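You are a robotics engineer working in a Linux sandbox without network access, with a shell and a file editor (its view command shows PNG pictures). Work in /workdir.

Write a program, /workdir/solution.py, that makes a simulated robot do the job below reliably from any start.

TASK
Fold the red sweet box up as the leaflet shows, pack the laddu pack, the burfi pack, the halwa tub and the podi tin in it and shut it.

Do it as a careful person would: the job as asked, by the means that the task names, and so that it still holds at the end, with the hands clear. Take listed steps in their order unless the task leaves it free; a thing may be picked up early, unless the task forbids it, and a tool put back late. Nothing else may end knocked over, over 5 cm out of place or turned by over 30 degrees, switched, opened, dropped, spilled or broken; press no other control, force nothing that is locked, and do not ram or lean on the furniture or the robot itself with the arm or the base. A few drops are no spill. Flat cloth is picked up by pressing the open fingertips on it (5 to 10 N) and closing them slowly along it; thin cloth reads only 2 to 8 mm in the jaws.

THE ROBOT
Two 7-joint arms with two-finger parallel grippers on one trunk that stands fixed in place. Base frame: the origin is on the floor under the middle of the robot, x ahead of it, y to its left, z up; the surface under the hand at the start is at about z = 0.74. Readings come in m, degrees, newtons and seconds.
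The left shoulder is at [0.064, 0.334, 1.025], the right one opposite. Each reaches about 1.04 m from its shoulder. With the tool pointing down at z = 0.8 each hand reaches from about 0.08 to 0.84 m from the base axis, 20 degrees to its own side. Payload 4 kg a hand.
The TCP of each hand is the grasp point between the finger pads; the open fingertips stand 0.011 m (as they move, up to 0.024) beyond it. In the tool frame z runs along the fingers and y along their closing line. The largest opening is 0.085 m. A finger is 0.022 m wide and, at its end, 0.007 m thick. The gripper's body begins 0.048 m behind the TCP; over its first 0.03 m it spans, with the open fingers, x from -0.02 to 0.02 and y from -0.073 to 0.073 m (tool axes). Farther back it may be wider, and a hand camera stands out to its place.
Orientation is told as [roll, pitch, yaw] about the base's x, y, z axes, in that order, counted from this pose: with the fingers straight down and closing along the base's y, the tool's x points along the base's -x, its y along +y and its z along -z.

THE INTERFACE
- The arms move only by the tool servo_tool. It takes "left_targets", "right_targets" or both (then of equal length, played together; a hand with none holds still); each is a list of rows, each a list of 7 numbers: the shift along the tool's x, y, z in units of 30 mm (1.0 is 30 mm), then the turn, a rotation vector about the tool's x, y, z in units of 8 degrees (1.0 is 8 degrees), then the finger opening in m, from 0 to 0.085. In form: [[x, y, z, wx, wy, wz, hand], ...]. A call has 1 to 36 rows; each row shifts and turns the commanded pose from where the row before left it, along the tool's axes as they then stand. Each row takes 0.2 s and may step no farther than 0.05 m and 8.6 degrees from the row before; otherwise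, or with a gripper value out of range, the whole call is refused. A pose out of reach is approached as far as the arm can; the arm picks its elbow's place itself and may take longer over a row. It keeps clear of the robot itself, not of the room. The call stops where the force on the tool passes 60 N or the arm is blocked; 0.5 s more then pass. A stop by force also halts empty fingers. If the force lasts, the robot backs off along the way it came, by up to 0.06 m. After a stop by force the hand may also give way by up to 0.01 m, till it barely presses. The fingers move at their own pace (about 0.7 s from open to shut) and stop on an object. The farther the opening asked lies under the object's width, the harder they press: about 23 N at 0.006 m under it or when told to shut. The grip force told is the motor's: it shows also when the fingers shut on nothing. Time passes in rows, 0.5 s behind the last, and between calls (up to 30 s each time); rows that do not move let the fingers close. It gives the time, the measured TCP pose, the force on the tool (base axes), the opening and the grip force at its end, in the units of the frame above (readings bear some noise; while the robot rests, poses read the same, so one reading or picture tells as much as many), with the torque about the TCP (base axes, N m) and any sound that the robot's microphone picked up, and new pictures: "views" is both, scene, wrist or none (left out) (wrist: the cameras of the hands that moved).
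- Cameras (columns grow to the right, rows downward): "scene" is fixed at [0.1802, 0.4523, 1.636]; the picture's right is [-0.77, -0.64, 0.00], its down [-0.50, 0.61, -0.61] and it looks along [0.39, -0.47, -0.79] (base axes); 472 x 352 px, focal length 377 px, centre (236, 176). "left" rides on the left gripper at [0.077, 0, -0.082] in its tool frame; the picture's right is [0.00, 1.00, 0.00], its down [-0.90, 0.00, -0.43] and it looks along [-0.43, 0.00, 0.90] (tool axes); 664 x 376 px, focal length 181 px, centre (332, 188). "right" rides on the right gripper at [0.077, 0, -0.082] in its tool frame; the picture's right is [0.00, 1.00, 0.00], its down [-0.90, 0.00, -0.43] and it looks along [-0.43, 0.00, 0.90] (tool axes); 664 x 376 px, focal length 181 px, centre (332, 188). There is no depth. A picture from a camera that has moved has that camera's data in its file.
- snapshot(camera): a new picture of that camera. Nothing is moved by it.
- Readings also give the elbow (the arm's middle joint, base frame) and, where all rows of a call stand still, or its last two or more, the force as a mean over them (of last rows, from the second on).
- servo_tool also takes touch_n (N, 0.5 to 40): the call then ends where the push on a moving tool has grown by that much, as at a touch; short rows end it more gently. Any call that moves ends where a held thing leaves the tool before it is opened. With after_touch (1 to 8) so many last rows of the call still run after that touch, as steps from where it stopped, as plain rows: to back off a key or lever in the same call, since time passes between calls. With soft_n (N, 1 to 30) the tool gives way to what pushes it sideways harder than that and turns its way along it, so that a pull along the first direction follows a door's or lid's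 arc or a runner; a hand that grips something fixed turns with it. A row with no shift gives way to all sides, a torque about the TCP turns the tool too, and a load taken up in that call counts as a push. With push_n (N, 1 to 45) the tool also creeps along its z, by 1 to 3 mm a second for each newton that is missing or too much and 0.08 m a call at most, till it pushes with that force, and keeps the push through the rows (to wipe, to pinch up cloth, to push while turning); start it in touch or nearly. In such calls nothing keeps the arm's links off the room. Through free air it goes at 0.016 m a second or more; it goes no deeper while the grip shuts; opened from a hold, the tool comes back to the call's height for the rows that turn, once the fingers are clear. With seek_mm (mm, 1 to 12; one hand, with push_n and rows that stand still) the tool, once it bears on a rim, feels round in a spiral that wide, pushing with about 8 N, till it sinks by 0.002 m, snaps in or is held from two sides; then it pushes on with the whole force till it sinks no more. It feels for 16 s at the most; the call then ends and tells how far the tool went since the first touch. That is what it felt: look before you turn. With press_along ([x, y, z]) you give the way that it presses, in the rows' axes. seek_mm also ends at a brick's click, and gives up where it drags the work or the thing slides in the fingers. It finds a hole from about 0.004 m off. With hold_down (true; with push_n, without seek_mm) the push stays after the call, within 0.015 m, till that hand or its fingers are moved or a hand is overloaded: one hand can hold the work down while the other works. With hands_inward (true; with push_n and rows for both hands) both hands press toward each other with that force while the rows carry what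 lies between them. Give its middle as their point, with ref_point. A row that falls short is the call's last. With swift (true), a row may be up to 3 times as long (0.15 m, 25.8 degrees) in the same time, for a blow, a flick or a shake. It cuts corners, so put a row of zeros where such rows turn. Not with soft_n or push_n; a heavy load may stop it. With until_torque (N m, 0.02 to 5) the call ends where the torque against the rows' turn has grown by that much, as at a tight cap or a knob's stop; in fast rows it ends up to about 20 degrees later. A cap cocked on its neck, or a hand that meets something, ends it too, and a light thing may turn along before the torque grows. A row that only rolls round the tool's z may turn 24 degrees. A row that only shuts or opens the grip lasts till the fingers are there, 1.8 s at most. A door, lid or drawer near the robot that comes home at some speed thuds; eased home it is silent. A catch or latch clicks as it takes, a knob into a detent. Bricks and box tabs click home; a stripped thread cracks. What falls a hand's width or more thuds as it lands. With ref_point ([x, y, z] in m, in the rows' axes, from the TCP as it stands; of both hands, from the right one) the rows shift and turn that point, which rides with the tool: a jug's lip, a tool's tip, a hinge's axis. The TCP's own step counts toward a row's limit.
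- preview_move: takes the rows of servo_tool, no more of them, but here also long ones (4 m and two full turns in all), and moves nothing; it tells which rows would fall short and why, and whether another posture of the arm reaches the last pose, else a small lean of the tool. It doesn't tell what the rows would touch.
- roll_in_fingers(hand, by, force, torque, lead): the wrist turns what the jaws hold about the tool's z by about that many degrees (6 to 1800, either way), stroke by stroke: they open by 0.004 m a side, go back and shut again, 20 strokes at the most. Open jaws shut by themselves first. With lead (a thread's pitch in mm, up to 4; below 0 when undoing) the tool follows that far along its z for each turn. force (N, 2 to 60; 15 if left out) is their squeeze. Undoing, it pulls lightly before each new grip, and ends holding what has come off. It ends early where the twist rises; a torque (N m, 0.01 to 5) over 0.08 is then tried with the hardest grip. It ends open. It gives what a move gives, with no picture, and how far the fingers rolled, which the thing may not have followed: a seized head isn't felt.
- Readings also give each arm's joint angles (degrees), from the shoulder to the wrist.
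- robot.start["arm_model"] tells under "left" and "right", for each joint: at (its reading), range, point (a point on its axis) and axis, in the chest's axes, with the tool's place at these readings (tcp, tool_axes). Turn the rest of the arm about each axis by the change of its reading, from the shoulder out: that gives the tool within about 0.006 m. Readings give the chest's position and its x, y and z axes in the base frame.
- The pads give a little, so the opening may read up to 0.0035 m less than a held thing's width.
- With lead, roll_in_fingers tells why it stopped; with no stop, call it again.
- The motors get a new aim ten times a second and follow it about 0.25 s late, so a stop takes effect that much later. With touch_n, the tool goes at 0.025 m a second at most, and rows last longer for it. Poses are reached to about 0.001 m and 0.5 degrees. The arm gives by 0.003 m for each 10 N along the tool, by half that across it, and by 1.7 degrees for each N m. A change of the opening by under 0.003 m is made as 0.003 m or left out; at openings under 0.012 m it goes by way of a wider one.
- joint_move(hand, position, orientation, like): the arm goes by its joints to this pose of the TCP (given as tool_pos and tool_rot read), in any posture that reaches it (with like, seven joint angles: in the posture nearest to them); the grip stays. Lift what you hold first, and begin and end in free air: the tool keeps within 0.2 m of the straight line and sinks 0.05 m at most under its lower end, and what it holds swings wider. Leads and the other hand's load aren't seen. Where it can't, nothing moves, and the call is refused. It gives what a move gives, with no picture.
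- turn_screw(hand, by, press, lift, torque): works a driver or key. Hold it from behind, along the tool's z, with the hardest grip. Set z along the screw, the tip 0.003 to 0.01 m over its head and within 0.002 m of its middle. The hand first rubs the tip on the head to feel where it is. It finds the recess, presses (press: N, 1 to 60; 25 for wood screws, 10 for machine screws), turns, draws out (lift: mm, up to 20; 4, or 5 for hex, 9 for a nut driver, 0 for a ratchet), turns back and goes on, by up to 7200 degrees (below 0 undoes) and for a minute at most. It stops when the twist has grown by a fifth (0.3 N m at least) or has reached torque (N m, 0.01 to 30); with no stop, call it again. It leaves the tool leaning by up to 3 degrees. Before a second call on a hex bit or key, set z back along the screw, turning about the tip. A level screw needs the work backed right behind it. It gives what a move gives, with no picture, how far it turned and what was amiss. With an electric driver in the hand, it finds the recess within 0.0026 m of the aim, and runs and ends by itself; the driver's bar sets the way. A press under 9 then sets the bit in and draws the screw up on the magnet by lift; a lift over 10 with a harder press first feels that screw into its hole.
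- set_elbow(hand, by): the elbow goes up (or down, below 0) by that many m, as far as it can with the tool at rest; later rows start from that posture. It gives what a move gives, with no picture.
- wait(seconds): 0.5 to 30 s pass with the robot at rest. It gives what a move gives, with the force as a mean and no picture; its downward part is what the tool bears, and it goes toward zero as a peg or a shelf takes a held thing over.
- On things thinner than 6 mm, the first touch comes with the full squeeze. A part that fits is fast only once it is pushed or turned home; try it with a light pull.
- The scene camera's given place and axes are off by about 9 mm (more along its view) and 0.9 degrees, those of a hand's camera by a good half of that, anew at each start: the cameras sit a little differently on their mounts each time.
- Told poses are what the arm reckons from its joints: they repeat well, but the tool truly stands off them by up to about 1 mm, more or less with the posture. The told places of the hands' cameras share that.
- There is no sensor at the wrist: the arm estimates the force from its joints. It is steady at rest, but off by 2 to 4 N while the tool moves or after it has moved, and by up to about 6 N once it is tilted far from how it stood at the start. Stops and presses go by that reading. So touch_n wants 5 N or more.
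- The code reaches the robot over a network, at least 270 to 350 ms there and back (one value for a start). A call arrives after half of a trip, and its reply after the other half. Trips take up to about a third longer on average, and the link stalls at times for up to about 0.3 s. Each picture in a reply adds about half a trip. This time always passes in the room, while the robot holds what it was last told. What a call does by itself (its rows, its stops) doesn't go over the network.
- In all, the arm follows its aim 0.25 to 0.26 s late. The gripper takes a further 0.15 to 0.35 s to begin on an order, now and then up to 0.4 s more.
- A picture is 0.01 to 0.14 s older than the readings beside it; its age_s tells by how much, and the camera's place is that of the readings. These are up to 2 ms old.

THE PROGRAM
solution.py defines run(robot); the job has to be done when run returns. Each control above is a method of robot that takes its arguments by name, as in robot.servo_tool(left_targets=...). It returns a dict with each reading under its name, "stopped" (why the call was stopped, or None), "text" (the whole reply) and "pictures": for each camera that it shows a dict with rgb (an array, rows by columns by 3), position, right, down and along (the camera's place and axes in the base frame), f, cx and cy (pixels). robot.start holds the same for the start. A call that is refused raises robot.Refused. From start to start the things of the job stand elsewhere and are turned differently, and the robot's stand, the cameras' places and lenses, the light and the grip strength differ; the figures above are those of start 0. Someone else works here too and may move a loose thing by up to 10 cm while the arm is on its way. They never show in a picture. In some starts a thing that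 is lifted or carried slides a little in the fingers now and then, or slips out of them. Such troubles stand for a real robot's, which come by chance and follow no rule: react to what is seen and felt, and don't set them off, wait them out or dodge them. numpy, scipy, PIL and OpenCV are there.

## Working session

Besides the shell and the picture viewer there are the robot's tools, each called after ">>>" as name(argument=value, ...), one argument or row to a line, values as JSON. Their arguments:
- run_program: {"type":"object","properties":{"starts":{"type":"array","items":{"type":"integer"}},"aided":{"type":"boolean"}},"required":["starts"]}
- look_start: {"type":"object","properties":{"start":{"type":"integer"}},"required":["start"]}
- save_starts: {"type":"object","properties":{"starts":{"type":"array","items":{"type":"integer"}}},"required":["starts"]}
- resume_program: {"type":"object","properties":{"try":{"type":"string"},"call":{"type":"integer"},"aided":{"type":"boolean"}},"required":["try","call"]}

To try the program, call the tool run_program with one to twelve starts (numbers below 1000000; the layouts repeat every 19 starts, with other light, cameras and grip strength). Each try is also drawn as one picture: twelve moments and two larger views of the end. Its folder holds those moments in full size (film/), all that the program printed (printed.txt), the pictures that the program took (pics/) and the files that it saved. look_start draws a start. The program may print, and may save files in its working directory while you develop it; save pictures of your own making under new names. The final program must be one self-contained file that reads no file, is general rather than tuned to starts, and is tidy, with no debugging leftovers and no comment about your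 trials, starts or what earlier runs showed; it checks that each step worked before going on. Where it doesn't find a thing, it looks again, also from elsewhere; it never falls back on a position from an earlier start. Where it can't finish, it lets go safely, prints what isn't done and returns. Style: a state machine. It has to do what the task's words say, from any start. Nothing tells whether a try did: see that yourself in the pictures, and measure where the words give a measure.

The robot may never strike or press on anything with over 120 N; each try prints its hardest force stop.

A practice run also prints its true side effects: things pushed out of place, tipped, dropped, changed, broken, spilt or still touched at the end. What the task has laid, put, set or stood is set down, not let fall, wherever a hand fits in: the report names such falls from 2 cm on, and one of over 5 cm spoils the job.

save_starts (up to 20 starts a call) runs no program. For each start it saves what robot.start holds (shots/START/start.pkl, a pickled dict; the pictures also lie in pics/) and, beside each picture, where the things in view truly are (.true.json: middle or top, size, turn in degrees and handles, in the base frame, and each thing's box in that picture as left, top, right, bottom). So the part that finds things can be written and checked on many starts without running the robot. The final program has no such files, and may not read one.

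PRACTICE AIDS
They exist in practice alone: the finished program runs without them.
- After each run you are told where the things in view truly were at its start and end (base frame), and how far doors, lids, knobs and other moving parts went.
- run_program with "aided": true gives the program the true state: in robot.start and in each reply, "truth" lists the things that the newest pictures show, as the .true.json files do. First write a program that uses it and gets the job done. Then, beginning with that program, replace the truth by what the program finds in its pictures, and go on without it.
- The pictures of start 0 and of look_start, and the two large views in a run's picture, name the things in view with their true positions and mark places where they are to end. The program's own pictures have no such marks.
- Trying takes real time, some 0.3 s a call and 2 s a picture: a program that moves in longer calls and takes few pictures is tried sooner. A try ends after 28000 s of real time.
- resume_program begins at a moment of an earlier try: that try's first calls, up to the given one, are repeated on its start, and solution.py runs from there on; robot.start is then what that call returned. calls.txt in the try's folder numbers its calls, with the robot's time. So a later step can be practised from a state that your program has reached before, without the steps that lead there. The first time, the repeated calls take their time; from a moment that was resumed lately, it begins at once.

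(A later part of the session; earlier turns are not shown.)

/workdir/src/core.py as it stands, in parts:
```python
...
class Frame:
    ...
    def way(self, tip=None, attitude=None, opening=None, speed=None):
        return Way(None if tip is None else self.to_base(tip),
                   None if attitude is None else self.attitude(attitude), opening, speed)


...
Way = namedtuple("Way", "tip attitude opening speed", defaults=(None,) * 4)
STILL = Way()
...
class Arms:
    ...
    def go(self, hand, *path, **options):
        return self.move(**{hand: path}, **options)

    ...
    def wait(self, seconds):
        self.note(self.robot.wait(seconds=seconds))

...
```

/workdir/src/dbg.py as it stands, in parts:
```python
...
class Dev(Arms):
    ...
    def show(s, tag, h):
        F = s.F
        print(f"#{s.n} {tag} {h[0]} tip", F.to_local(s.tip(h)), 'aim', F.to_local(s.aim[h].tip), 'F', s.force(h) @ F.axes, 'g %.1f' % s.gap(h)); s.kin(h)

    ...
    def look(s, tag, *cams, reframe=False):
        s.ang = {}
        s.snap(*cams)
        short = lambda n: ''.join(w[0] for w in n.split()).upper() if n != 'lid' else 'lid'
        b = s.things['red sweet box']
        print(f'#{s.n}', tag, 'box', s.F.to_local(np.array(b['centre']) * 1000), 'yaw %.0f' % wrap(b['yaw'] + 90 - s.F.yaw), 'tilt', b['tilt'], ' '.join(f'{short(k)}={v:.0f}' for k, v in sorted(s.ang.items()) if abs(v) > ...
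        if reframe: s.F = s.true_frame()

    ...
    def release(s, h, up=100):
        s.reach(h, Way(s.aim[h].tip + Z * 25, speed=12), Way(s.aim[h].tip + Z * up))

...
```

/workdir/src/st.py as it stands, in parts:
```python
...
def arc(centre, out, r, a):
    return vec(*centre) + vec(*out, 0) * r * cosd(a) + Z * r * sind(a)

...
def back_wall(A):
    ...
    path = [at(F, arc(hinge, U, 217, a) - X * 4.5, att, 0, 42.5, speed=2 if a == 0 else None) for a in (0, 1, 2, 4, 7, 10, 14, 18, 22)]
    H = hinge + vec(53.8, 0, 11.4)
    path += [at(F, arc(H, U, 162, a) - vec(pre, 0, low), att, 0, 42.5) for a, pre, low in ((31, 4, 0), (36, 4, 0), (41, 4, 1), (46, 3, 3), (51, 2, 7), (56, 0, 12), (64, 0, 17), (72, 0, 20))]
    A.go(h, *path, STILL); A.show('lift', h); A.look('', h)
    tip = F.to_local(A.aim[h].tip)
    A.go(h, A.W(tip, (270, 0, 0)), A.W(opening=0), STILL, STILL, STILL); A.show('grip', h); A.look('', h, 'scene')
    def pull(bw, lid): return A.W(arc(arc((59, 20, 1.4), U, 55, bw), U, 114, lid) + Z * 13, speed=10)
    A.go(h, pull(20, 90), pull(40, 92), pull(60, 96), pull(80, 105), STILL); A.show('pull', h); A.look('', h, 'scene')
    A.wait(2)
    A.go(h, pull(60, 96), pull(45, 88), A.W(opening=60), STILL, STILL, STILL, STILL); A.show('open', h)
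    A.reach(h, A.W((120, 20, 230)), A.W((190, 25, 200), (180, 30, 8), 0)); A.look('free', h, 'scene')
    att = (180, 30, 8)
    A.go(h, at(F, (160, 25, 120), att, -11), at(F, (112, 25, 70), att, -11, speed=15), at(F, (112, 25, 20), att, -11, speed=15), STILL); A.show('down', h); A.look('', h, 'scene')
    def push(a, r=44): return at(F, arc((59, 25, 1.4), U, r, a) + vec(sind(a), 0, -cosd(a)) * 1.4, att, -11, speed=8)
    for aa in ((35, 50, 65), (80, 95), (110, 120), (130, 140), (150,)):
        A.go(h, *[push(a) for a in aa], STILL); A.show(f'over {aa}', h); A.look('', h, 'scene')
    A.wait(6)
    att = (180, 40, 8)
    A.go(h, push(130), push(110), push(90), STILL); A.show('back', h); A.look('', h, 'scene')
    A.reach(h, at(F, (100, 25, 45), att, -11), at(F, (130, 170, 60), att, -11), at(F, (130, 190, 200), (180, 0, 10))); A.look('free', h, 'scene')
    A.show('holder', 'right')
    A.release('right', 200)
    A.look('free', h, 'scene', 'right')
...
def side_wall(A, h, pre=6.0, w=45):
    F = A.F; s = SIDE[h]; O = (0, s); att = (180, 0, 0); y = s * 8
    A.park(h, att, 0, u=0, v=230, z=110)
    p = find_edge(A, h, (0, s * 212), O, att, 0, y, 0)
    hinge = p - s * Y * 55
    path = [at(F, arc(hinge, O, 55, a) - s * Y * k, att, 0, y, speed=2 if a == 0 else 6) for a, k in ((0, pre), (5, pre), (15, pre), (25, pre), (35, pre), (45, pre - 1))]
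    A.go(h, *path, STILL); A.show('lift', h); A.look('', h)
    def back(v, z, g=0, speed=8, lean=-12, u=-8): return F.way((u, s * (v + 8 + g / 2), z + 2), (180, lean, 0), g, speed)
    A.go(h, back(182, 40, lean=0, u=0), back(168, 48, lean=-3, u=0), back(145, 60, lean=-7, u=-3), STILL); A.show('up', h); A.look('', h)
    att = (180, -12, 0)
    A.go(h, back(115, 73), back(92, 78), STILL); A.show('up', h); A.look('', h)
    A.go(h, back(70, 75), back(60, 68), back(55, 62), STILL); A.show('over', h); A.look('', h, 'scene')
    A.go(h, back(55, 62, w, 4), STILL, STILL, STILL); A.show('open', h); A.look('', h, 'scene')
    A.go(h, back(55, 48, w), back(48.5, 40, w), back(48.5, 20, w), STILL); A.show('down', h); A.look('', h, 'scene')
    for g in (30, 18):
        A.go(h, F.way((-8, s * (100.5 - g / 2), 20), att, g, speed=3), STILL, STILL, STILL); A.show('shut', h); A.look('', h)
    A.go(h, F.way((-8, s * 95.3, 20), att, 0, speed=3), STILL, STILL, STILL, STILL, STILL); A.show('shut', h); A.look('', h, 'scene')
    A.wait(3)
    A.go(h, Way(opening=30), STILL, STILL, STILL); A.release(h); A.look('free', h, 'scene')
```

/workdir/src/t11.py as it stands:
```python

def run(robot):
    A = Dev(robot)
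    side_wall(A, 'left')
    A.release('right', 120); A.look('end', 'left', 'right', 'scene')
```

>>> resume_program(
  try="021_start2",
  call=151,
  aided=true,
)

```text
start 2: the program ran to its end; ended at 390 s after 39 calls; force stops 0; side effects: none; picture: runs/024_start2/film.png
truly, at the start (base frame, m): red sweet box middle [0.377, 0.075, 0.741], turned -94.0 degrees; laddu pack middle [0.416, -0.222, 0.758], turned -52.0 degrees; red sweet box inside top [0.381, 0.075, 0.743], turned -94.0 degrees; burfi pack middle [0.397, -0.344, 0.758], turned -52.0 degrees; halwa tub middle [0.47, -0.29, 0.758], turned -52.0 degrees; podi tin middle [0.343, -0.275, 0.758], turned -52.0 degrees; red sweet box right outer wall middle [0.369, -0.051, 0.741], turned to -0.0 degrees (shut 90.0, open 0.0); red sweet box right wall top middle [0.367, -0.081, 0.741], turned to 0.0 degrees (shut 90.0, open 0.0); red sweet box right back ear middle [0.454, -0.051, 0.741], turned to 0.0 degrees (shut 90.0, open 0.0); red sweet box right front ear middle [0.284, -0.04, 0.741], turned to -0.0 degrees (shut 90.0, open 0.0); red sweet box back wall middle [0.463, 0.07, 0.741], turned to -0.0 degrees (shut 90.0, open 0.0); red sweet box right inner wall middle [0.365, -0.112, 0.741], turned to 0.0 degrees (shut 90.0, open 0.0); red sweet box front wall middle [0.291, 0.081, 0.741], turned to 0.0 degrees (shut 90.0, open 0.0); draining board middle [0.406, -0.283, 0.744], turned -52.0 degrees; red sweet box right lid wing middle [0.543, -0.043, 0.741], turned to 0.0 degrees (shut 90.0, open 0.0); red sweet box lid middle [0.548, 0.064, 0.741], turned to -0.0 degrees (shut 90.0, open 0.0)
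truly, at the end (base frame, m): red sweet box middle [0.475, 0.188, 0.741], turned -89.0 degrees; laddu pack middle [0.416, -0.222, 0.758], turned -52.0 degrees; red sweet box inside top [0.479, 0.188, 0.743], turned -89.0 degrees; burfi pack middle [0.397, -0.344, 0.758], turned -52.0 degrees; halwa tub middle [0.47, -0.29, 0.758], turned -52.0 degrees; podi tin middle [0.343, -0.275, 0.758], turned -52.0 degrees; red sweet box left front ear middle [0.433, 0.285, 0.773], turned to 83.7 degrees (shut 90.0, open 0.0); red sweet box left lid wing middle [0.573, 0.297, 0.847], turned to 0.0 degrees (shut 90.0, open 0.0); red sweet box left back ear middle [0.515, 0.288, 0.774], turned to 80.9 degrees (shut 90.0, open 0.0); red sweet box right front ear middle [0.436, 0.088, 0.773], turned to 81.2 degrees (shut 90.0, open 0.0); red sweet box right lid wing middle [0.577, 0.083, 0.847], turned to 0.0 degrees (shut 90.0, open 0.0); red sweet box lid middle [0.575, 0.19, 0.846], turned to -10.1 degrees (shut 90.0, open 0.0); red sweet box right back ear middle [0.519, 0.087, 0.774], turned to 75.1 degrees (shut 90.0, open 0.0); red sweet box front wall middle [0.409, 0.186, 0.768], turned to 75.9 degrees (shut 90.0, open 0.0); red sweet box left outer wall middle [0.472, 0.314, 0.742], turned to 0.0 degrees (shut 90.0, open 0.0); red sweet box left inner wall middle [0.471, 0.369, 0.758], turned to 35.5 degrees (shut 90.0, open 0.0)
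truly, parts that move: red sweet box right outer wall turns from 90 (shut) to 0 (open) degrees: -0 at the start, -0 to -0 on the way, 0 at the end; red sweet box right wall top turns from 90 (shut) to 0 (open) degrees: 0 at the start, 0 to 0 on the way, 0 at the end; red sweet box right back ear turns from 90 (shut) to 0 (open) degrees: 0 at the start, 0 to 75.1 on the way, 75.1 at the end; red sweet box right front ear turns from 90 (shut) to 0 (open) degrees: -0 at the start, -0 to 81.2 on the way, 81.2 at the end; red sweet box back wall turns from 90 (shut) to 0 (open) degrees: -0 at the start, -0 to 73.8 on the way, 73.8 at the end; red sweet box right inner wall turns from 90 (shut) to 0 (open) degrees: 0 at the start, 0 to 0 on the way, -0 at the end; red sweet box front wall turns from 90 (shut) to 0 (open) degrees: 0 at the start, 0 to 75.9 on the way, 75.9 at the end; red sweet box right lid wing turns from 90 (shut) to 0 (open) degrees: 0 at the start, 0 to 0 on the way, 0 at the end
#6 edge l tip [  0.1 218.9   1. ] aim [  0.1 218.9   1. ] F [ 0.4  2.3 -0.2] g 0.0
   spot [  0.1 210.9   1. ]
#7 lift l tip [  0.3 200.6  41.2] aim [  0.1 197.8  39.9] F [-1.5  7.9  3.4] g 0.0
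#8  box [0. 0. 1.] yaw 0 tilt 0 BW=74 FW=76 LBE=81 LFE=84 LIW=32 LWT=16 RBE=75 RFE=81
#9 up l tip [ -2.9 152.9  61.9] aim [ -3. 153.  62.] F [0.6 3.1 0.6] g 0.0
#10  box [0. 0. 1.] yaw 0 tilt 0 BW=74 FW=76 LBE=81 LFE=84 LIW=36 LWT=2 RBE=75 RFE=81
#11 up l tip [-8.3 99.5 79.6] aim [ -8. 100.  80.] F [0.2 0.9 0.6] g 0.0
#12  box [0. 0. 1.] yaw 0 tilt 0 BW=74 FW=76 LBE=81 LFE=84 LIW=36 LWT=2 RBE=75 RFE=81
#13 over l tip [-8.5 62.5 63. ] aim [-8. 63. 64.] F [0.  1.2 2. ] g 0.0
#15  box [0. 0. 1.] yaw 0 tilt 0 BW=74 FW=76 LBE=81 LFE=84 LIW=36 LWT=2 lid=-10 RBE=75 RFE=81
#16 open l tip [-8.4 85.3 63.2] aim [-8.  85.5 64. ] F [0.2 0.6 0.9] g 45.7
#18  box [ 1. -0.  1.] yaw 0 tilt 0 BW=74 FW=76 LBE=81 LFE=84 LWT=2 RBE=75 RFE=81
#19 down l tip [-8.3 78.6 21.7] aim [-8. 79. 22.] F [0.2 0.5 1.4] g 45.7
#21  box [ 1. -0.  1.] yaw 0 tilt 0 BW=74 FW=76 LBE=81 LFE=85 LWT=2 RBE=75 RFE=81
#22 shut l tip [-8.1 85.  19.9] aim [-8.  85.5 20. ] F [ 0.4 -0.4  1.1] g 29.9
#23  box [ 1. -0.  1.] yaw 0 tilt 0 BW=74 FW=76 LBE=81 LFE=86 LIW=36 LWT=2 RBE=75 RFE=81
#24 shut l tip [-7.9 91.5 19.4] aim [-8.  91.5 20. ] F [ 0.9 -1.   0.4] g 18.0
#25  box [ 1. -0.  1.] yaw 0 tilt 0 BW=74 FW=76 LBE=81 LFE=86 LIW=36 LWT=2 RBE=75 RFE=81
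#26 shut l tip [-8.1 94.8 19.5] aim [-8.  95.3 20. ] F [ 3.  -0.1  0.4] g 2.9
#28  box [1. 1. 1.] yaw 0 tilt 0 BW=74 FW=76 LBE=81 LFE=90 LIW=36 LWT=2 RBE=75 RFE=81
#34 free box [1. 1. 1.] yaw 0 tilt 0 BW=74 FW=76 LBE=81 LFE=84 RBE=75 RFE=81
#39 end box [-0. -1.  1.] yaw 0 tilt 0 FW=76 LBE=81 LFE=84 LIW=36 lid=-10 RBE=75 RFE=81
```

```bash
cd /workdir/src; python3 - <<'E'
s=open('st.py').read()
s=s.replace("((0, pre), (5, pre), (15, pre), (25, pre), (35, pre), (45, pre - 1))","((0, pre), (5, pre), (15, pre), (25, pre), (35, pre), (45, pre), (50, pre))")
a=s.index("    A.go(h, back(182, 40"); b=s.index("    A.go(h, back(55, 62, w, 4)")
s=s[:a]+'''    A.go(h, back(175, 32, lean=0, u=0, speed=5), STILL); A.show('slide', h); A.look('', h)
    A.go(h, back(167, 44, lean=0, u=0), back(156, 54, lean=-4, u=-2), STILL); A.show('up', h); A.look('', h)
    att = (180, -12, 0)
    A.go(h, back(121, 67), STILL); A.show('up', h); A.look('', h)
    A.go(h, back(89, 70), back(62, 66), back(55, 62), STILL); A.show('over', h); A.look('', h, 'scene')
'''+s[b:]
open('st.py','w').write(s)
E
cat core.py model.py dbg.py st.py t11.py > ../solution.py
```

```text
(no output)
```

>>> resume_program(
  try="021_start2",
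  call=151,
  aided=true,
)

```text
start 2: the program ran to its end; ended at 391 s after 41 calls; force stops 0; side effects: none; picture: runs/025_start2/film.png
truly, at the start (base frame, m): red sweet box middle [0.377, 0.075, 0.741], turned -94.0 degrees; laddu pack middle [0.416, -0.222, 0.758], turned -52.0 degrees; red sweet box inside top [0.381, 0.075, 0.743], turned -94.0 degrees; burfi pack middle [0.397, -0.344, 0.758], turned -52.0 degrees; halwa tub middle [0.47, -0.29, 0.758], turned -52.0 degrees; podi tin middle [0.343, -0.275, 0.758], turned -52.0 degrees; red sweet box right outer wall middle [0.369, -0.051, 0.741], turned to -0.0 degrees (shut 90.0, open 0.0); red sweet box right wall top middle [0.367, -0.081, 0.741], turned to 0.0 degrees (shut 90.0, open 0.0); red sweet box right back ear middle [0.454, -0.051, 0.741], turned to 0.0 degrees (shut 90.0, open 0.0); red sweet box right front ear middle [0.284, -0.04, 0.741], turned to -0.0 degrees (shut 90.0, open 0.0); red sweet box back wall middle [0.463, 0.07, 0.741], turned to -0.0 degrees (shut 90.0, open 0.0); red sweet box right inner wall middle [0.365, -0.112, 0.741], turned to 0.0 degrees (shut 90.0, open 0.0); red sweet box front wall middle [0.291, 0.081, 0.741], turned to 0.0 degrees (shut 90.0, open 0.0); draining board middle [0.406, -0.283, 0.744], turned -52.0 degrees; red sweet box right lid wing middle [0.543, -0.043, 0.741], turned to 0.0 degrees (shut 90.0, open 0.0); red sweet box lid middle [0.548, 0.064, 0.741], turned to -0.0 degrees (shut 90.0, open 0.0)
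truly, at the end (base frame, m): red sweet box middle [0.475, 0.188, 0.741], turned -89.0 degrees; laddu pack middle [0.416, -0.222, 0.758], turned -52.0 degrees; red sweet box inside top [0.479, 0.188, 0.743], turned -89.0 degrees; burfi pack middle [0.397, -0.344, 0.758], turned -52.0 degrees; halwa tub middle [0.47, -0.29, 0.758], turned -52.0 degrees; podi tin middle [0.343, -0.275, 0.758], turned -52.0 degrees; red sweet box left front ear middle [0.433, 0.285, 0.773], turned to 83.7 degrees (shut 90.0, open 0.0); red sweet box left lid wing middle [0.573, 0.297, 0.847], turned to 0.0 degrees (shut 90.0, open 0.0); red sweet box left back ear middle [0.515, 0.288, 0.774], turned to 80.9 degrees (shut 90.0, open 0.0); red sweet box right front ear middle [0.436, 0.088, 0.773], turned to 81.2 degrees (shut 90.0, open 0.0); red sweet box right lid wing middle [0.577, 0.083, 0.847], turned to 0.0 degrees (shut 90.0, open 0.0); red sweet box lid middle [0.575, 0.19, 0.846], turned to -10.1 degrees (shut 90.0, open 0.0); red sweet box right back ear middle [0.519, 0.087, 0.774], turned to 75.1 degrees (shut 90.0, open 0.0); red sweet box front wall middle [0.409, 0.187, 0.768], turned to 75.9 degrees (shut 90.0, open 0.0); red sweet box left outer wall middle [0.472, 0.314, 0.742], turned to 0.0 degrees (shut 90.0, open 0.0); red sweet box left inner wall middle [0.471, 0.369, 0.758], turned to 35.5 degrees (shut 90.0, open 0.0)
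truly, parts that move: red sweet box right outer wall turns from 90 (shut) to 0 (open) degrees: -0 at the start, -0 to -0 on the way, 0 at the end; red sweet box right wall top turns from 90 (shut) to 0 (open) degrees: 0 at the start, 0 to 0 on the way, 0 at the end; red sweet box right back ear turns from 90 (shut) to 0 (open) degrees: 0 at the start, 0 to 75.1 on the way, 75.1 at the end; red sweet box right front ear turns from 90 (shut) to 0 (open) degrees: -0 at the start, -0 to 81.2 on the way, 81.2 at the end; red sweet box back wall turns from 90 (shut) to 0 (open) degrees: -0 at the start, -0 to 73.8 on the way, 73.8 at the end; red sweet box right inner wall turns from 90 (shut) to 0 (open) degrees: 0 at the start, 0 to 0 on the way, -0 at the end; red sweet box front wall turns from 90 (shut) to 0 (open) degrees: 0 at the start, 0 to 75.9 on the way, 75.9 at the end; red sweet box right lid wing turns from 90 (shut) to 0 (open) degrees: 0 at the start, 0 to 0 on the way, 0 at the end
#6 edge l tip [  0.6 218.8   0.6] aim [  0.6 218.8   0.6] F [-0.4  2.6  0.2] g 0.0
   spot [  0.6 210.8   0.6]
#7 lift l tip [  0.3 196.   44.8] aim [  0.6 193.1  42.7] F [-1.5  8.3  3.4] g 0.0
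#8  box [0. 0. 1.] yaw 0 tilt 0 BW=74 FW=76 LBE=81 LFE=84 LIW=39 LWT=15 RBE=75 RFE=81
#9 slide l tip [  0.6 191.9  43.7] aim [  0. 183.  34.] F [-5.2 18.6 19.9] g 0.0
#10  box [0. 0. 1.] yaw 0 tilt 0 BW=74 FW=76 LBE=81 LFE=84 LIW=58 RBE=75 RFE=81
#11 up l tip [ -2.2 163.7  56.4] aim [ -2. 164.  56.] F [1.  0.9 0.1] g 0.0
#12  box [0. 0. 1.] yaw 0 tilt 0 BW=74 FW=76 LBE=81 LFE=84 LIW=36 LWT=2 RBE=75 RFE=81
#13 up l tip [ -8.7 128.8  69.3] aim [ -8. 129.  69.] F [ 1.1 -0.2  0.6] g 0.0
#14  box [0. 0. 1.] yaw 0 tilt 0 BW=74 FW=76 LBE=81 LFE=84 LIW=36 LWT=2 RBE=75 RFE=81
#15 over l tip [-9.  62.8 64.7] aim [-8. 63. 64.] F [0.3 1.8 1.2] g 0.0
#17  box [ 1. -0.  1.] yaw 0 tilt 0 BW=74 FW=76 LBE=81 LFE=84 LIW=36 LWT=2 lid=-10 RBE=75 RFE=81
#18 open l tip [-8.8 85.3 64.6] aim [-8.  85.5 64. ] F [-0.  -0.5  1.6] g 45.7
#20  box [ 1. -0.  1.] yaw 0 tilt 0 BW=74 FW=76 LBE=81 LFE=84 LWT=2 RBE=75 RFE=81
#21 down l tip [-9.1 78.9 22.3] aim [-8. 79. 22.] F [ 1.  -0.   1.7] g 45.7
#23  box [ 1. -0.  1.] yaw 0 tilt 0 BW=74 FW=76 LBE=81 LFE=84 LWT=2 RBE=75 RFE=81
#24 shut l tip [-8.6 85.6 20.5] aim [-8.  85.5 20. ] F [ 1.2 -0.7  1.9] g 29.9
#25  box [ 1. -0.  1.] yaw 0 tilt 0 BW=74 FW=76 LBE=81 LFE=85 LIW=36 LWT=2 RBE=75 RFE=81
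#26 shut l tip [-9.  91.7 20.5] aim [-8.  91.5 20. ] F [ 1.1 -0.7 -0.3] g 18.0
#27  box [ 1. -0.  1.] yaw 0 tilt 0 BW=74 FW=76 LBE=81 LFE=86 LIW=36 LWT=2 RBE=75 RFE=81
#28 shut l tip [-8.1 94.9 20.6] aim [-8.  95.3 20. ] F [ 3.4 -1.3  2.5] g 3.2
#30  box [1. 1. 1.] yaw 0 tilt 0 BW=74 FW=76 LBE=81 LFE=90 LIW=36 LWT=2 RBE=75 RFE=81
#36 free box [1. 1. 1.] yaw 0 tilt 0 BW=74 FW=76 LBE=81 LFE=84 RBE=75 RFE=81
#41 end box [-0. -1.  1.] yaw 0 tilt 0 FW=76 LBE=81 LFE=84 LIW=36 lid=-10 RBE=75 RFE=81
```

```bash
cd /workdir/src; python3 - <<'E'
s=open('st.py').read()
a=s.index("    A.go(h, back(175, 32"); b=s.index("    A.go(h, back(55, 62, w, 4)")
s=s[:a]+'''    A.wait(2)
    A.go(h, back(205, 36, lean=0, u=0), back(224, 25, lean=0, u=0), back(222, 3, lean=0, u=0), STILL); A.look('rest', h)
    A.go(h, back(208, 3, lean=0, u=0), *[back(*(arc((0, 98.5, 1.4), (0, 1), R, c)[1:] - (0, low + 2)), lean=0, u=0) for c, R, low in ((18, 107, 21), (26, 105, 20), (34, 104, 19), (42, 104, 18), (50, 104, 17))], STILL); A.show('up', h); A.look('', h)
    att = (180, -12, 0)
    A.go(h, back(139, 71, lean=-6, u=-4), back(103, 77), STILL); A.show('up', h); A.look('', h)
    A.go(h, back(72, 74), back(58, 65), back(55, 62), STILL); A.show('over', h); A.look('', h, 'scene')
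'''+s[b:]
open('st.py','w').write(s)
E
cat core.py model.py dbg.py st.py t11.py > ../solution.py
```

```text
(no output)
```

>>> resume_program(
  try="021_start2",
  call=151,
  aided=true,
)

```text
start 2: the program ran to its end; ended at 402 s after 42 calls; force stops 0; side effects: none; picture: runs/026_start2/film.png
truly, at the start (base frame, m): red sweet box middle [0.377, 0.075, 0.741], turned -94.0 degrees; laddu pack middle [0.416, -0.222, 0.758], turned -52.0 degrees; red sweet box inside top [0.381, 0.075, 0.743], turned -94.0 degrees; burfi pack middle [0.397, -0.344, 0.758], turned -52.0 degrees; halwa tub middle [0.47, -0.29, 0.758], turned -52.0 degrees; podi tin middle [0.343, -0.275, 0.758], turned -52.0 degrees; red sweet box right outer wall middle [0.369, -0.051, 0.741], turned to -0.0 degrees (shut 90.0, open 0.0); red sweet box right wall top middle [0.367, -0.081, 0.741], turned to 0.0 degrees (shut 90.0, open 0.0); red sweet box right back ear middle [0.454, -0.051, 0.741], turned to 0.0 degrees (shut 90.0, open 0.0); red sweet box right front ear middle [0.284, -0.04, 0.741], turned to -0.0 degrees (shut 90.0, open 0.0); red sweet box back wall middle [0.463, 0.07, 0.741], turned to -0.0 degrees (shut 90.0, open 0.0); red sweet box right inner wall middle [0.365, -0.112, 0.741], turned to 0.0 degrees (shut 90.0, open 0.0); red sweet box front wall middle [0.291, 0.081, 0.741], turned to 0.0 degrees (shut 90.0, open 0.0); draining board middle [0.406, -0.283, 0.744], turned -52.0 degrees; red sweet box right lid wing middle [0.543, -0.043, 0.741], turned to 0.0 degrees (shut 90.0, open 0.0); red sweet box lid middle [0.548, 0.064, 0.741], turned to -0.0 degrees (shut 90.0, open 0.0)
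truly, at the end (base frame, m): red sweet box middle [0.475, 0.188, 0.741], turned -89.0 degrees; laddu pack middle [0.416, -0.222, 0.758], turned -52.0 degrees; red sweet box inside top [0.479, 0.188, 0.743], turned -89.0 degrees; burfi pack middle [0.397, -0.344, 0.758], turned -52.0 degrees; halwa tub middle [0.47, -0.29, 0.758], turned -52.0 degrees; podi tin middle [0.343, -0.275, 0.758], turned -52.0 degrees; red sweet box left inner wall middle [0.472, 0.315, 0.813], turned to 56.6 degrees (shut 90.0, open 0.0); red sweet box left wall top middle [0.472, 0.324, 0.786], turned to 9.1 degrees (shut 90.0, open 0.0); red sweet box left lid wing middle [0.563, 0.297, 0.85], turned to 0.0 degrees (shut 90.0, open 0.0); red sweet box left front ear middle [0.434, 0.285, 0.772], turned to 83.7 degrees (shut 90.0, open 0.0); red sweet box right lid wing middle [0.568, 0.083, 0.85], turned to 0.0 degrees (shut 90.0, open 0.0); red sweet box lid middle [0.565, 0.19, 0.849], turned to -10.1 degrees (shut 90.0, open 0.0); red sweet box left back ear middle [0.511, 0.288, 0.772], turned to 80.9 degrees (shut 90.0, open 0.0); red sweet box left outer wall middle [0.472, 0.304, 0.762], turned to 48.5 degrees (shut 90.0, open 0.0); red sweet box right front ear middle [0.438, 0.088, 0.772], turned to 81.2 degrees (shut 90.0, open 0.0); red sweet box right back ear middle [0.516, 0.087, 0.772], turned to 75.1 degrees (shut 90.0, open 0.0)
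truly, parts that move: red sweet box right outer wall turns from 90 (shut) to 0 (open) degrees: -0 at the start, -0 to -0 on the way, 0 at the end; red sweet box right wall top turns from 90 (shut) to 0 (open) degrees: 0 at the start, 0 to 0 on the way, 0 at the end; red sweet box right back ear turns from 90 (shut) to 0 (open) degrees: 0 at the start, 0 to 75.1 on the way, 75.1 at the end; red sweet box right front ear turns from 90 (shut) to 0 (open) degrees: -0 at the start, -0 to 81.2 on the way, 81.2 at the end; red sweet box back wall turns from 90 (shut) to 0 (open) degrees: -0 at the start, -0 to 80.2 on the way, 79.2 at the end; red sweet box right inner wall turns from 90 (shut) to 0 (open) degrees: 0 at the start, 0 to 0 on the way, -0 at the end; red sweet box front wall turns from 90 (shut) to 0 (open) degrees: 0 at the start, 0 to 82 on the way, 78.3 at the end; red sweet box right lid wing turns from 90 (shut) to 0 (open) degrees: 0 at the start, 0 to 0 on the way, 0 at the end
#6 edge l tip [  0.  218.7   1.3] aim [  0.  218.7   1.3] F [ 0.4  2.4 -0.4] g 0.0
   spot [  0.  210.7   1.3]
#7 lift l tip [  0.  196.3  44.3] aim [  0.  193.   43.4] F [-0.1  8.7  4. ] g 0.0
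#8  box [0. 0. 1.] yaw 0 tilt 0 BW=74 FW=76 LBE=81 LFE=84 LIW=38 LWT=16 RBE=75 RFE=81
#11 rest box [0. 0. 1.] yaw 0 tilt 0 BW=74 FW=76 LBE=81 LFE=84 LIW=17 LWT=3 lid=-10 RBE=75 RFE=81
#12 up l tip [ -0.3 173.8  63. ] aim [  0.  173.3  64.1] F [-0.3  1.3 -0.3] g 0.0
#13  box [0. 0. 1.] yaw 0 tilt 0 BW=74 FW=76 LBE=81 LFE=84 LIW=41 LOW=26 LWT=16 RBE=75 RFE=81
#14 up l tip [ -8.3 111.   79.3] aim [ -8. 111.  79.] F [1.8 3.  3.6] g 0.0
#15  box [ 1. -0.  1.] yaw 0 tilt 0 BW=74 FW=76 LBE=81 LFE=84 LIW=59 LOW=60 LWT=18 RBE=75 RFE=81
#16 over l tip [-8.1 63.2 65. ] aim [-8. 63. 64.] F [-0.1  2.8  5.1] g 0.0
#18  box [ 1. -0.  1.] yaw 0 tilt 0 BW=74 FW=76 LBE=105 LFE=107 LIW=66 LOW=94 LWT=22 lid=-10 RBE=75 RFE=81
#19 open l tip [-8.6 85.1 64.9] aim [-8.  85.5 64. ] F [-1.1  1.5  4.1] g 45.4
#21  box [ 1. -0.  1.] yaw 0 tilt 0 BW=74 FW=76 LBE=81 LFE=84 LIW=85 LOW=52 LWT=20 RBE=75 RFE=81
#22 down l tip [-3.6 76.6 29.3] aim [-8. 79. 22.] F [ 4.7  1.  10.9] g 59.8
#24  box [ 1. -0.  1.] yaw 0 tilt 0 BW=80 FW=82 LBE=87 LFE=127 LIW=91 LOW=79 LWT=20 RBE=75 RFE=81
#25 shut l tip [-3.6 83.8 29.2] aim [-8.  85.5 20. ] F [ 5.8 -0.5 11.3] g 60.8
#26  box [ 1. -0.  1.] yaw 0 tilt 0 BW=80 FW=78 LBE=85 LFE=110 LIW=92 LOW=71 LWT=20 RBE=75 RFE=81
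#27 shut l tip [-7.1 91.1 27.5] aim [-8.  91.5 20. ] F [2.2 1.5 7.3] g 58.7
#28  box [ 1. -0.  1.] yaw 0 tilt 0 BW=80 FW=78 LBE=82 LFE=94 LIW=95 LOW=62 LWT=19 RBE=75 RFE=81
#29 shut l tip [-7.7 95.3 27.3] aim [-8.  95.3 20. ] F [0.9 2.2 7.1] g 57.6
#31  box [1. 1. 1.] yaw 0 tilt 0 BW=80 FW=78 LBE=81 LFE=87 LIW=95 LOW=59 LWT=19 RBE=75 RFE=81
#37 free box [1. 1. 1.] yaw 0 tilt 0 BW=79 FW=78 LBE=81 LFE=84 LIW=57 LWT=9 RBE=75 RFE=81
#42 end box [-0. -1.  1.] yaw 0 tilt 0 FW=78 LBE=81 LFE=84 LIW=57 LOW=48 LWT=9 lid=-10 RBE=75 RFE=81
```

```bash
cd /workdir/src; python3 - <<'E'
s=open('st.py').read()
a=s.index("    A.go(h, back(72, 74)")
s=s[:a]+'''    A.go(h, back(80, 79), back(62, 77), STILL); A.show('over', h); A.look('', h)
    A.go(h, back(62, 77, 55, 4), STILL, STILL, STILL); A.show('open', h); A.look('', h)
    A.go(h, back(54, 64, 55), back(52, 48, 55), STILL); A.show('down', h); A.look('', h)
    def span(inner, z, speed=4): return back(inner - 8, z, 100.5 - inner, speed)
    A.go(h, span(60, 46), STILL, STILL, span(65, 32), STILL); A.show('down', h); A.look('', h)
    A.go(h, span(78, 20), STILL, STILL); A.show('shut', h); A.look('', h, 'scene')
    A.go(h, F.way((-8, s * 95.3, 20), att, 0, speed=3), STILL, STILL, STILL, STILL, STILL); A.show('shut', h); A.look('', h, 'scene')
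    A.wait(3)
    A.go(h, Way(opening=30), STILL, STILL, STILL); A.look('open', h); A.release(h); A.look('free', h, 'scene')
'''
open('st.py','w').write(s)
E
cat core.py model.py dbg.py st.py t11.py > ../solution.py
```

```text
(no output)
```

>>> resume_program(
  try="021_start2",
  call=151,
  aided=true,
)

```text
start 2: the program ran to its end; ended at 396 s after 40 calls; force stops 0; side effects: none; picture: runs/027_start2/film.png
truly, at the start (base frame, m): red sweet box middle [0.377, 0.075, 0.741], turned -94.0 degrees; laddu pack middle [0.416, -0.222, 0.758], turned -52.0 degrees; red sweet box inside top [0.381, 0.075, 0.743], turned -94.0 degrees; burfi pack middle [0.397, -0.344, 0.758], turned -52.0 degrees; halwa tub middle [0.47, -0.29, 0.758], turned -52.0 degrees; podi tin middle [0.343, -0.275, 0.758], turned -52.0 degrees; red sweet box right outer wall middle [0.369, -0.051, 0.741], turned to -0.0 degrees (shut 90.0, open 0.0); red sweet box right wall top middle [0.367, -0.081, 0.741], turned to 0.0 degrees (shut 90.0, open 0.0); red sweet box right back ear middle [0.454, -0.051, 0.741], turned to 0.0 degrees (shut 90.0, open 0.0); red sweet box right front ear middle [0.284, -0.04, 0.741], turned to -0.0 degrees (shut 90.0, open 0.0); red sweet box back wall middle [0.463, 0.07, 0.741], turned to -0.0 degrees (shut 90.0, open 0.0); red sweet box right inner wall middle [0.365, -0.112, 0.741], turned to 0.0 degrees (shut 90.0, open 0.0); red sweet box front wall middle [0.291, 0.081, 0.741], turned to 0.0 degrees (shut 90.0, open 0.0); draining board middle [0.406, -0.283, 0.744], turned -52.0 degrees; red sweet box right lid wing middle [0.543, -0.043, 0.741], turned to 0.0 degrees (shut 90.0, open 0.0); red sweet box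 lid middle [0.548, 0.064, 0.741], turned to -0.0 degrees (shut 90.0, open 0.0)
truly, at the end (base frame, m): red sweet box middle [0.475, 0.188, 0.741], turned -89.0 degrees; laddu pack middle [0.416, -0.222, 0.758], turned -52.0 degrees; red sweet box inside top [0.479, 0.188, 0.743], turned -89.0 degrees; burfi pack middle [0.397, -0.344, 0.758], turned -52.0 degrees; halwa tub middle [0.47, -0.29, 0.758], turned -52.0 degrees; podi tin middle [0.343, -0.275, 0.758], turned -52.0 degrees; red sweet box left inner wall middle [0.473, 0.301, 0.807], turned to 67.6 degrees (shut 90.0, open 0.0); red sweet box left wall top middle [0.472, 0.322, 0.788], turned to 23.7 degrees (shut 90.0, open 0.0); red sweet box left lid wing middle [0.563, 0.296, 0.851], turned to 0.0 degrees (shut 90.0, open 0.0); red sweet box left front ear middle [0.435, 0.285, 0.772], turned to 83.7 degrees (shut 90.0, open 0.0); red sweet box right lid wing middle [0.567, 0.082, 0.851], turned to 0.0 degrees (shut 90.0, open 0.0); red sweet box lid middle [0.565, 0.189, 0.849], turned to -10.1 degrees (shut 90.0, open 0.0); red sweet box left back ear middle [0.512, 0.287, 0.772], turned to 80.9 degrees (shut 90.0, open 0.0); red sweet box left outer wall middle [0.473, 0.303, 0.763], turned to 50.9 degrees (shut 90.0, open 0.0); red sweet box right front ear middle [0.439, 0.088, 0.772], turned to 81.2 degrees (shut 90.0, open 0.0); red sweet box right back ear middle [0.516, 0.087, 0.772], turned to 75.1 degrees (shut 90.0, open 0.0)
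truly, parts that move: red sweet box right outer wall turns from 90 (shut) to 0 (open) degrees: -0 at the start, -0 to -0 on the way, 0 at the end; red sweet box right wall top turns from 90 (shut) to 0 (open) degrees: 0 at the start, 0 to 0 on the way, 0 at the end; red sweet box right back ear turns from 90 (shut) to 0 (open) degrees: 0 at the start, 0 to 75.1 on the way, 75.1 at the end; red sweet box right front ear turns from 90 (shut) to 0 (open) degrees: -0 at the start, -0 to 81.2 on the way, 81.2 at the end; red sweet box back wall turns from 90 (shut) to 0 (open) degrees: -0 at the start, -0 to 80.3 on the way, 79.8 at the end; red sweet box right inner wall turns from 90 (shut) to 0 (open) degrees: 0 at the start, 0 to 0 on the way, -0 at the end; red sweet box front wall turns from 90 (shut) to 0 (open) degrees: 0 at the start, 0 to 80.4 on the way, 80.4 at the end; red sweet box right lid wing turns from 90 (shut) to 0 (open) degrees: 0 at the start, 0 to 0 on the way, 0 at the end
#6 edge l tip [  0.  218.7   1.3] aim [  0.  218.7   1.3] F [ 0.4  2.4 -0.4] g 0.0
   spot [  0.  210.7   1.3]
#7 lift l tip [  0.  196.4  44.1] aim [  0.  193.   43.4] F [-0.3  8.5  4.2] g 0.0
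#8  box [0. 0. 1.] yaw 0 tilt 0 BW=74 FW=76 LBE=81 LFE=84 LIW=39 LWT=15 RBE=75 RFE=81
#11 rest box [0. 0. 1.] yaw 0 tilt 0 BW=74 FW=76 LBE=81 LFE=84 LIW=18 LWT=1 lid=-10 RBE=75 RFE=81
#12 up l tip [  0.3 173.5  63.6] aim [  0.  173.3  64.1] F [-1.1  1.4 -0.2] g 0.0
#13  box [0. 0. 1.] yaw 0 tilt 0 BW=74 FW=76 LBE=81 LFE=84 LIW=43 LOW=26 LWT=14 RBE=75 RFE=81
#14 up l tip [ -7.9 110.9  78.9] aim [ -8. 111.  79.] F [1.8 2.7 3.8] g 0.0
#15  box [ 1. -0.  1.] yaw 0 tilt 0 BW=74 FW=76 LBE=81 LFE=84 LIW=64 LOW=58 LWT=16 RBE=75 RFE=81
#16 over l tip [-7.8 69.9 79. ] aim [-8. 70. 79.] F [-0.1  3.2  2.6] g 0.0
#17  box [ 1. -0.  1.] yaw 0 tilt 0 BW=74 FW=76 LBE=94 LFE=94 LIW=53 LOW=91 LWT=13 lid=-10 RBE=75 RFE=81
#18 open l tip [-8.  96.9 79.6] aim [-8.  97.5 79. ] F [-1.2  0.5  3.7] g 55.4
#19  box [ 1. -0.  1.] yaw 0 tilt 0 BW=74 FW=76 LBE=89 LFE=89 LIW=58 LOW=88 LWT=13 RBE=75 RFE=81
#20 down l tip [-8.4 87.1 49.9] aim [-8.  87.5 50. ] F [-0.2  1.   4. ] g 55.4
#21  box [ 1. -0.  1.] yaw 0 tilt 0 BW=74 FW=76 LBE=94 LFE=95 LIW=96 LOW=92 LWT=16 RBE=75 RFE=81
#22 down l tip [-7.9 81.6 36.8] aim [-8.  82.7 34. ] F [-0.8  1.8 11.7] g 36.0
#23  box [ 1. -0.  1.] yaw 0 tilt 0 BW=74 FW=76 LBE=91 LFE=91 LIW=114 LOW=90 LWT=17 RBE=75 RFE=81
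#24 shut l tip [-7.2 83.2 32.9] aim [-8.  89.3 22. ] F [-4.3 -5.  25.4] g 33.8
#26  box [ 1. -0.  1.] yaw 0 tilt 0 BW=75 FW=76 LBE=89 LFE=89 LIW=114 LOW=89 LWT=25 RBE=75 RFE=81
#27 shut l tip [-7.5 85.  28.2] aim [-8.  95.3 20. ] F [ -3.1 -11.7  19.2] g 29.9
#29  box [1. 1. 1.] yaw 0 tilt 0 BW=77 FW=78 LBE=89 LFE=89 LIW=113 LOW=89 LWT=35 RBE=75 RFE=81
#32 open box [1. 1. 1.] yaw 0 tilt 0 BW=80 FW=80 LBE=89 LFE=89 LIW=113 LOW=90 LWT=46 RBE=75 RFE=81
#35 free box [1. 1. 1.] yaw 0 tilt 0 BW=80 FW=80 LFE=84 LIW=68 LWT=24 RBE=75 RFE=81
#40 end box [-0. -1.  1.] yaw 0 tilt 0 LBE=81 LFE=84 LIW=68 LOW=51 LWT=24 lid=-10 RBE=75 RFE=81
```

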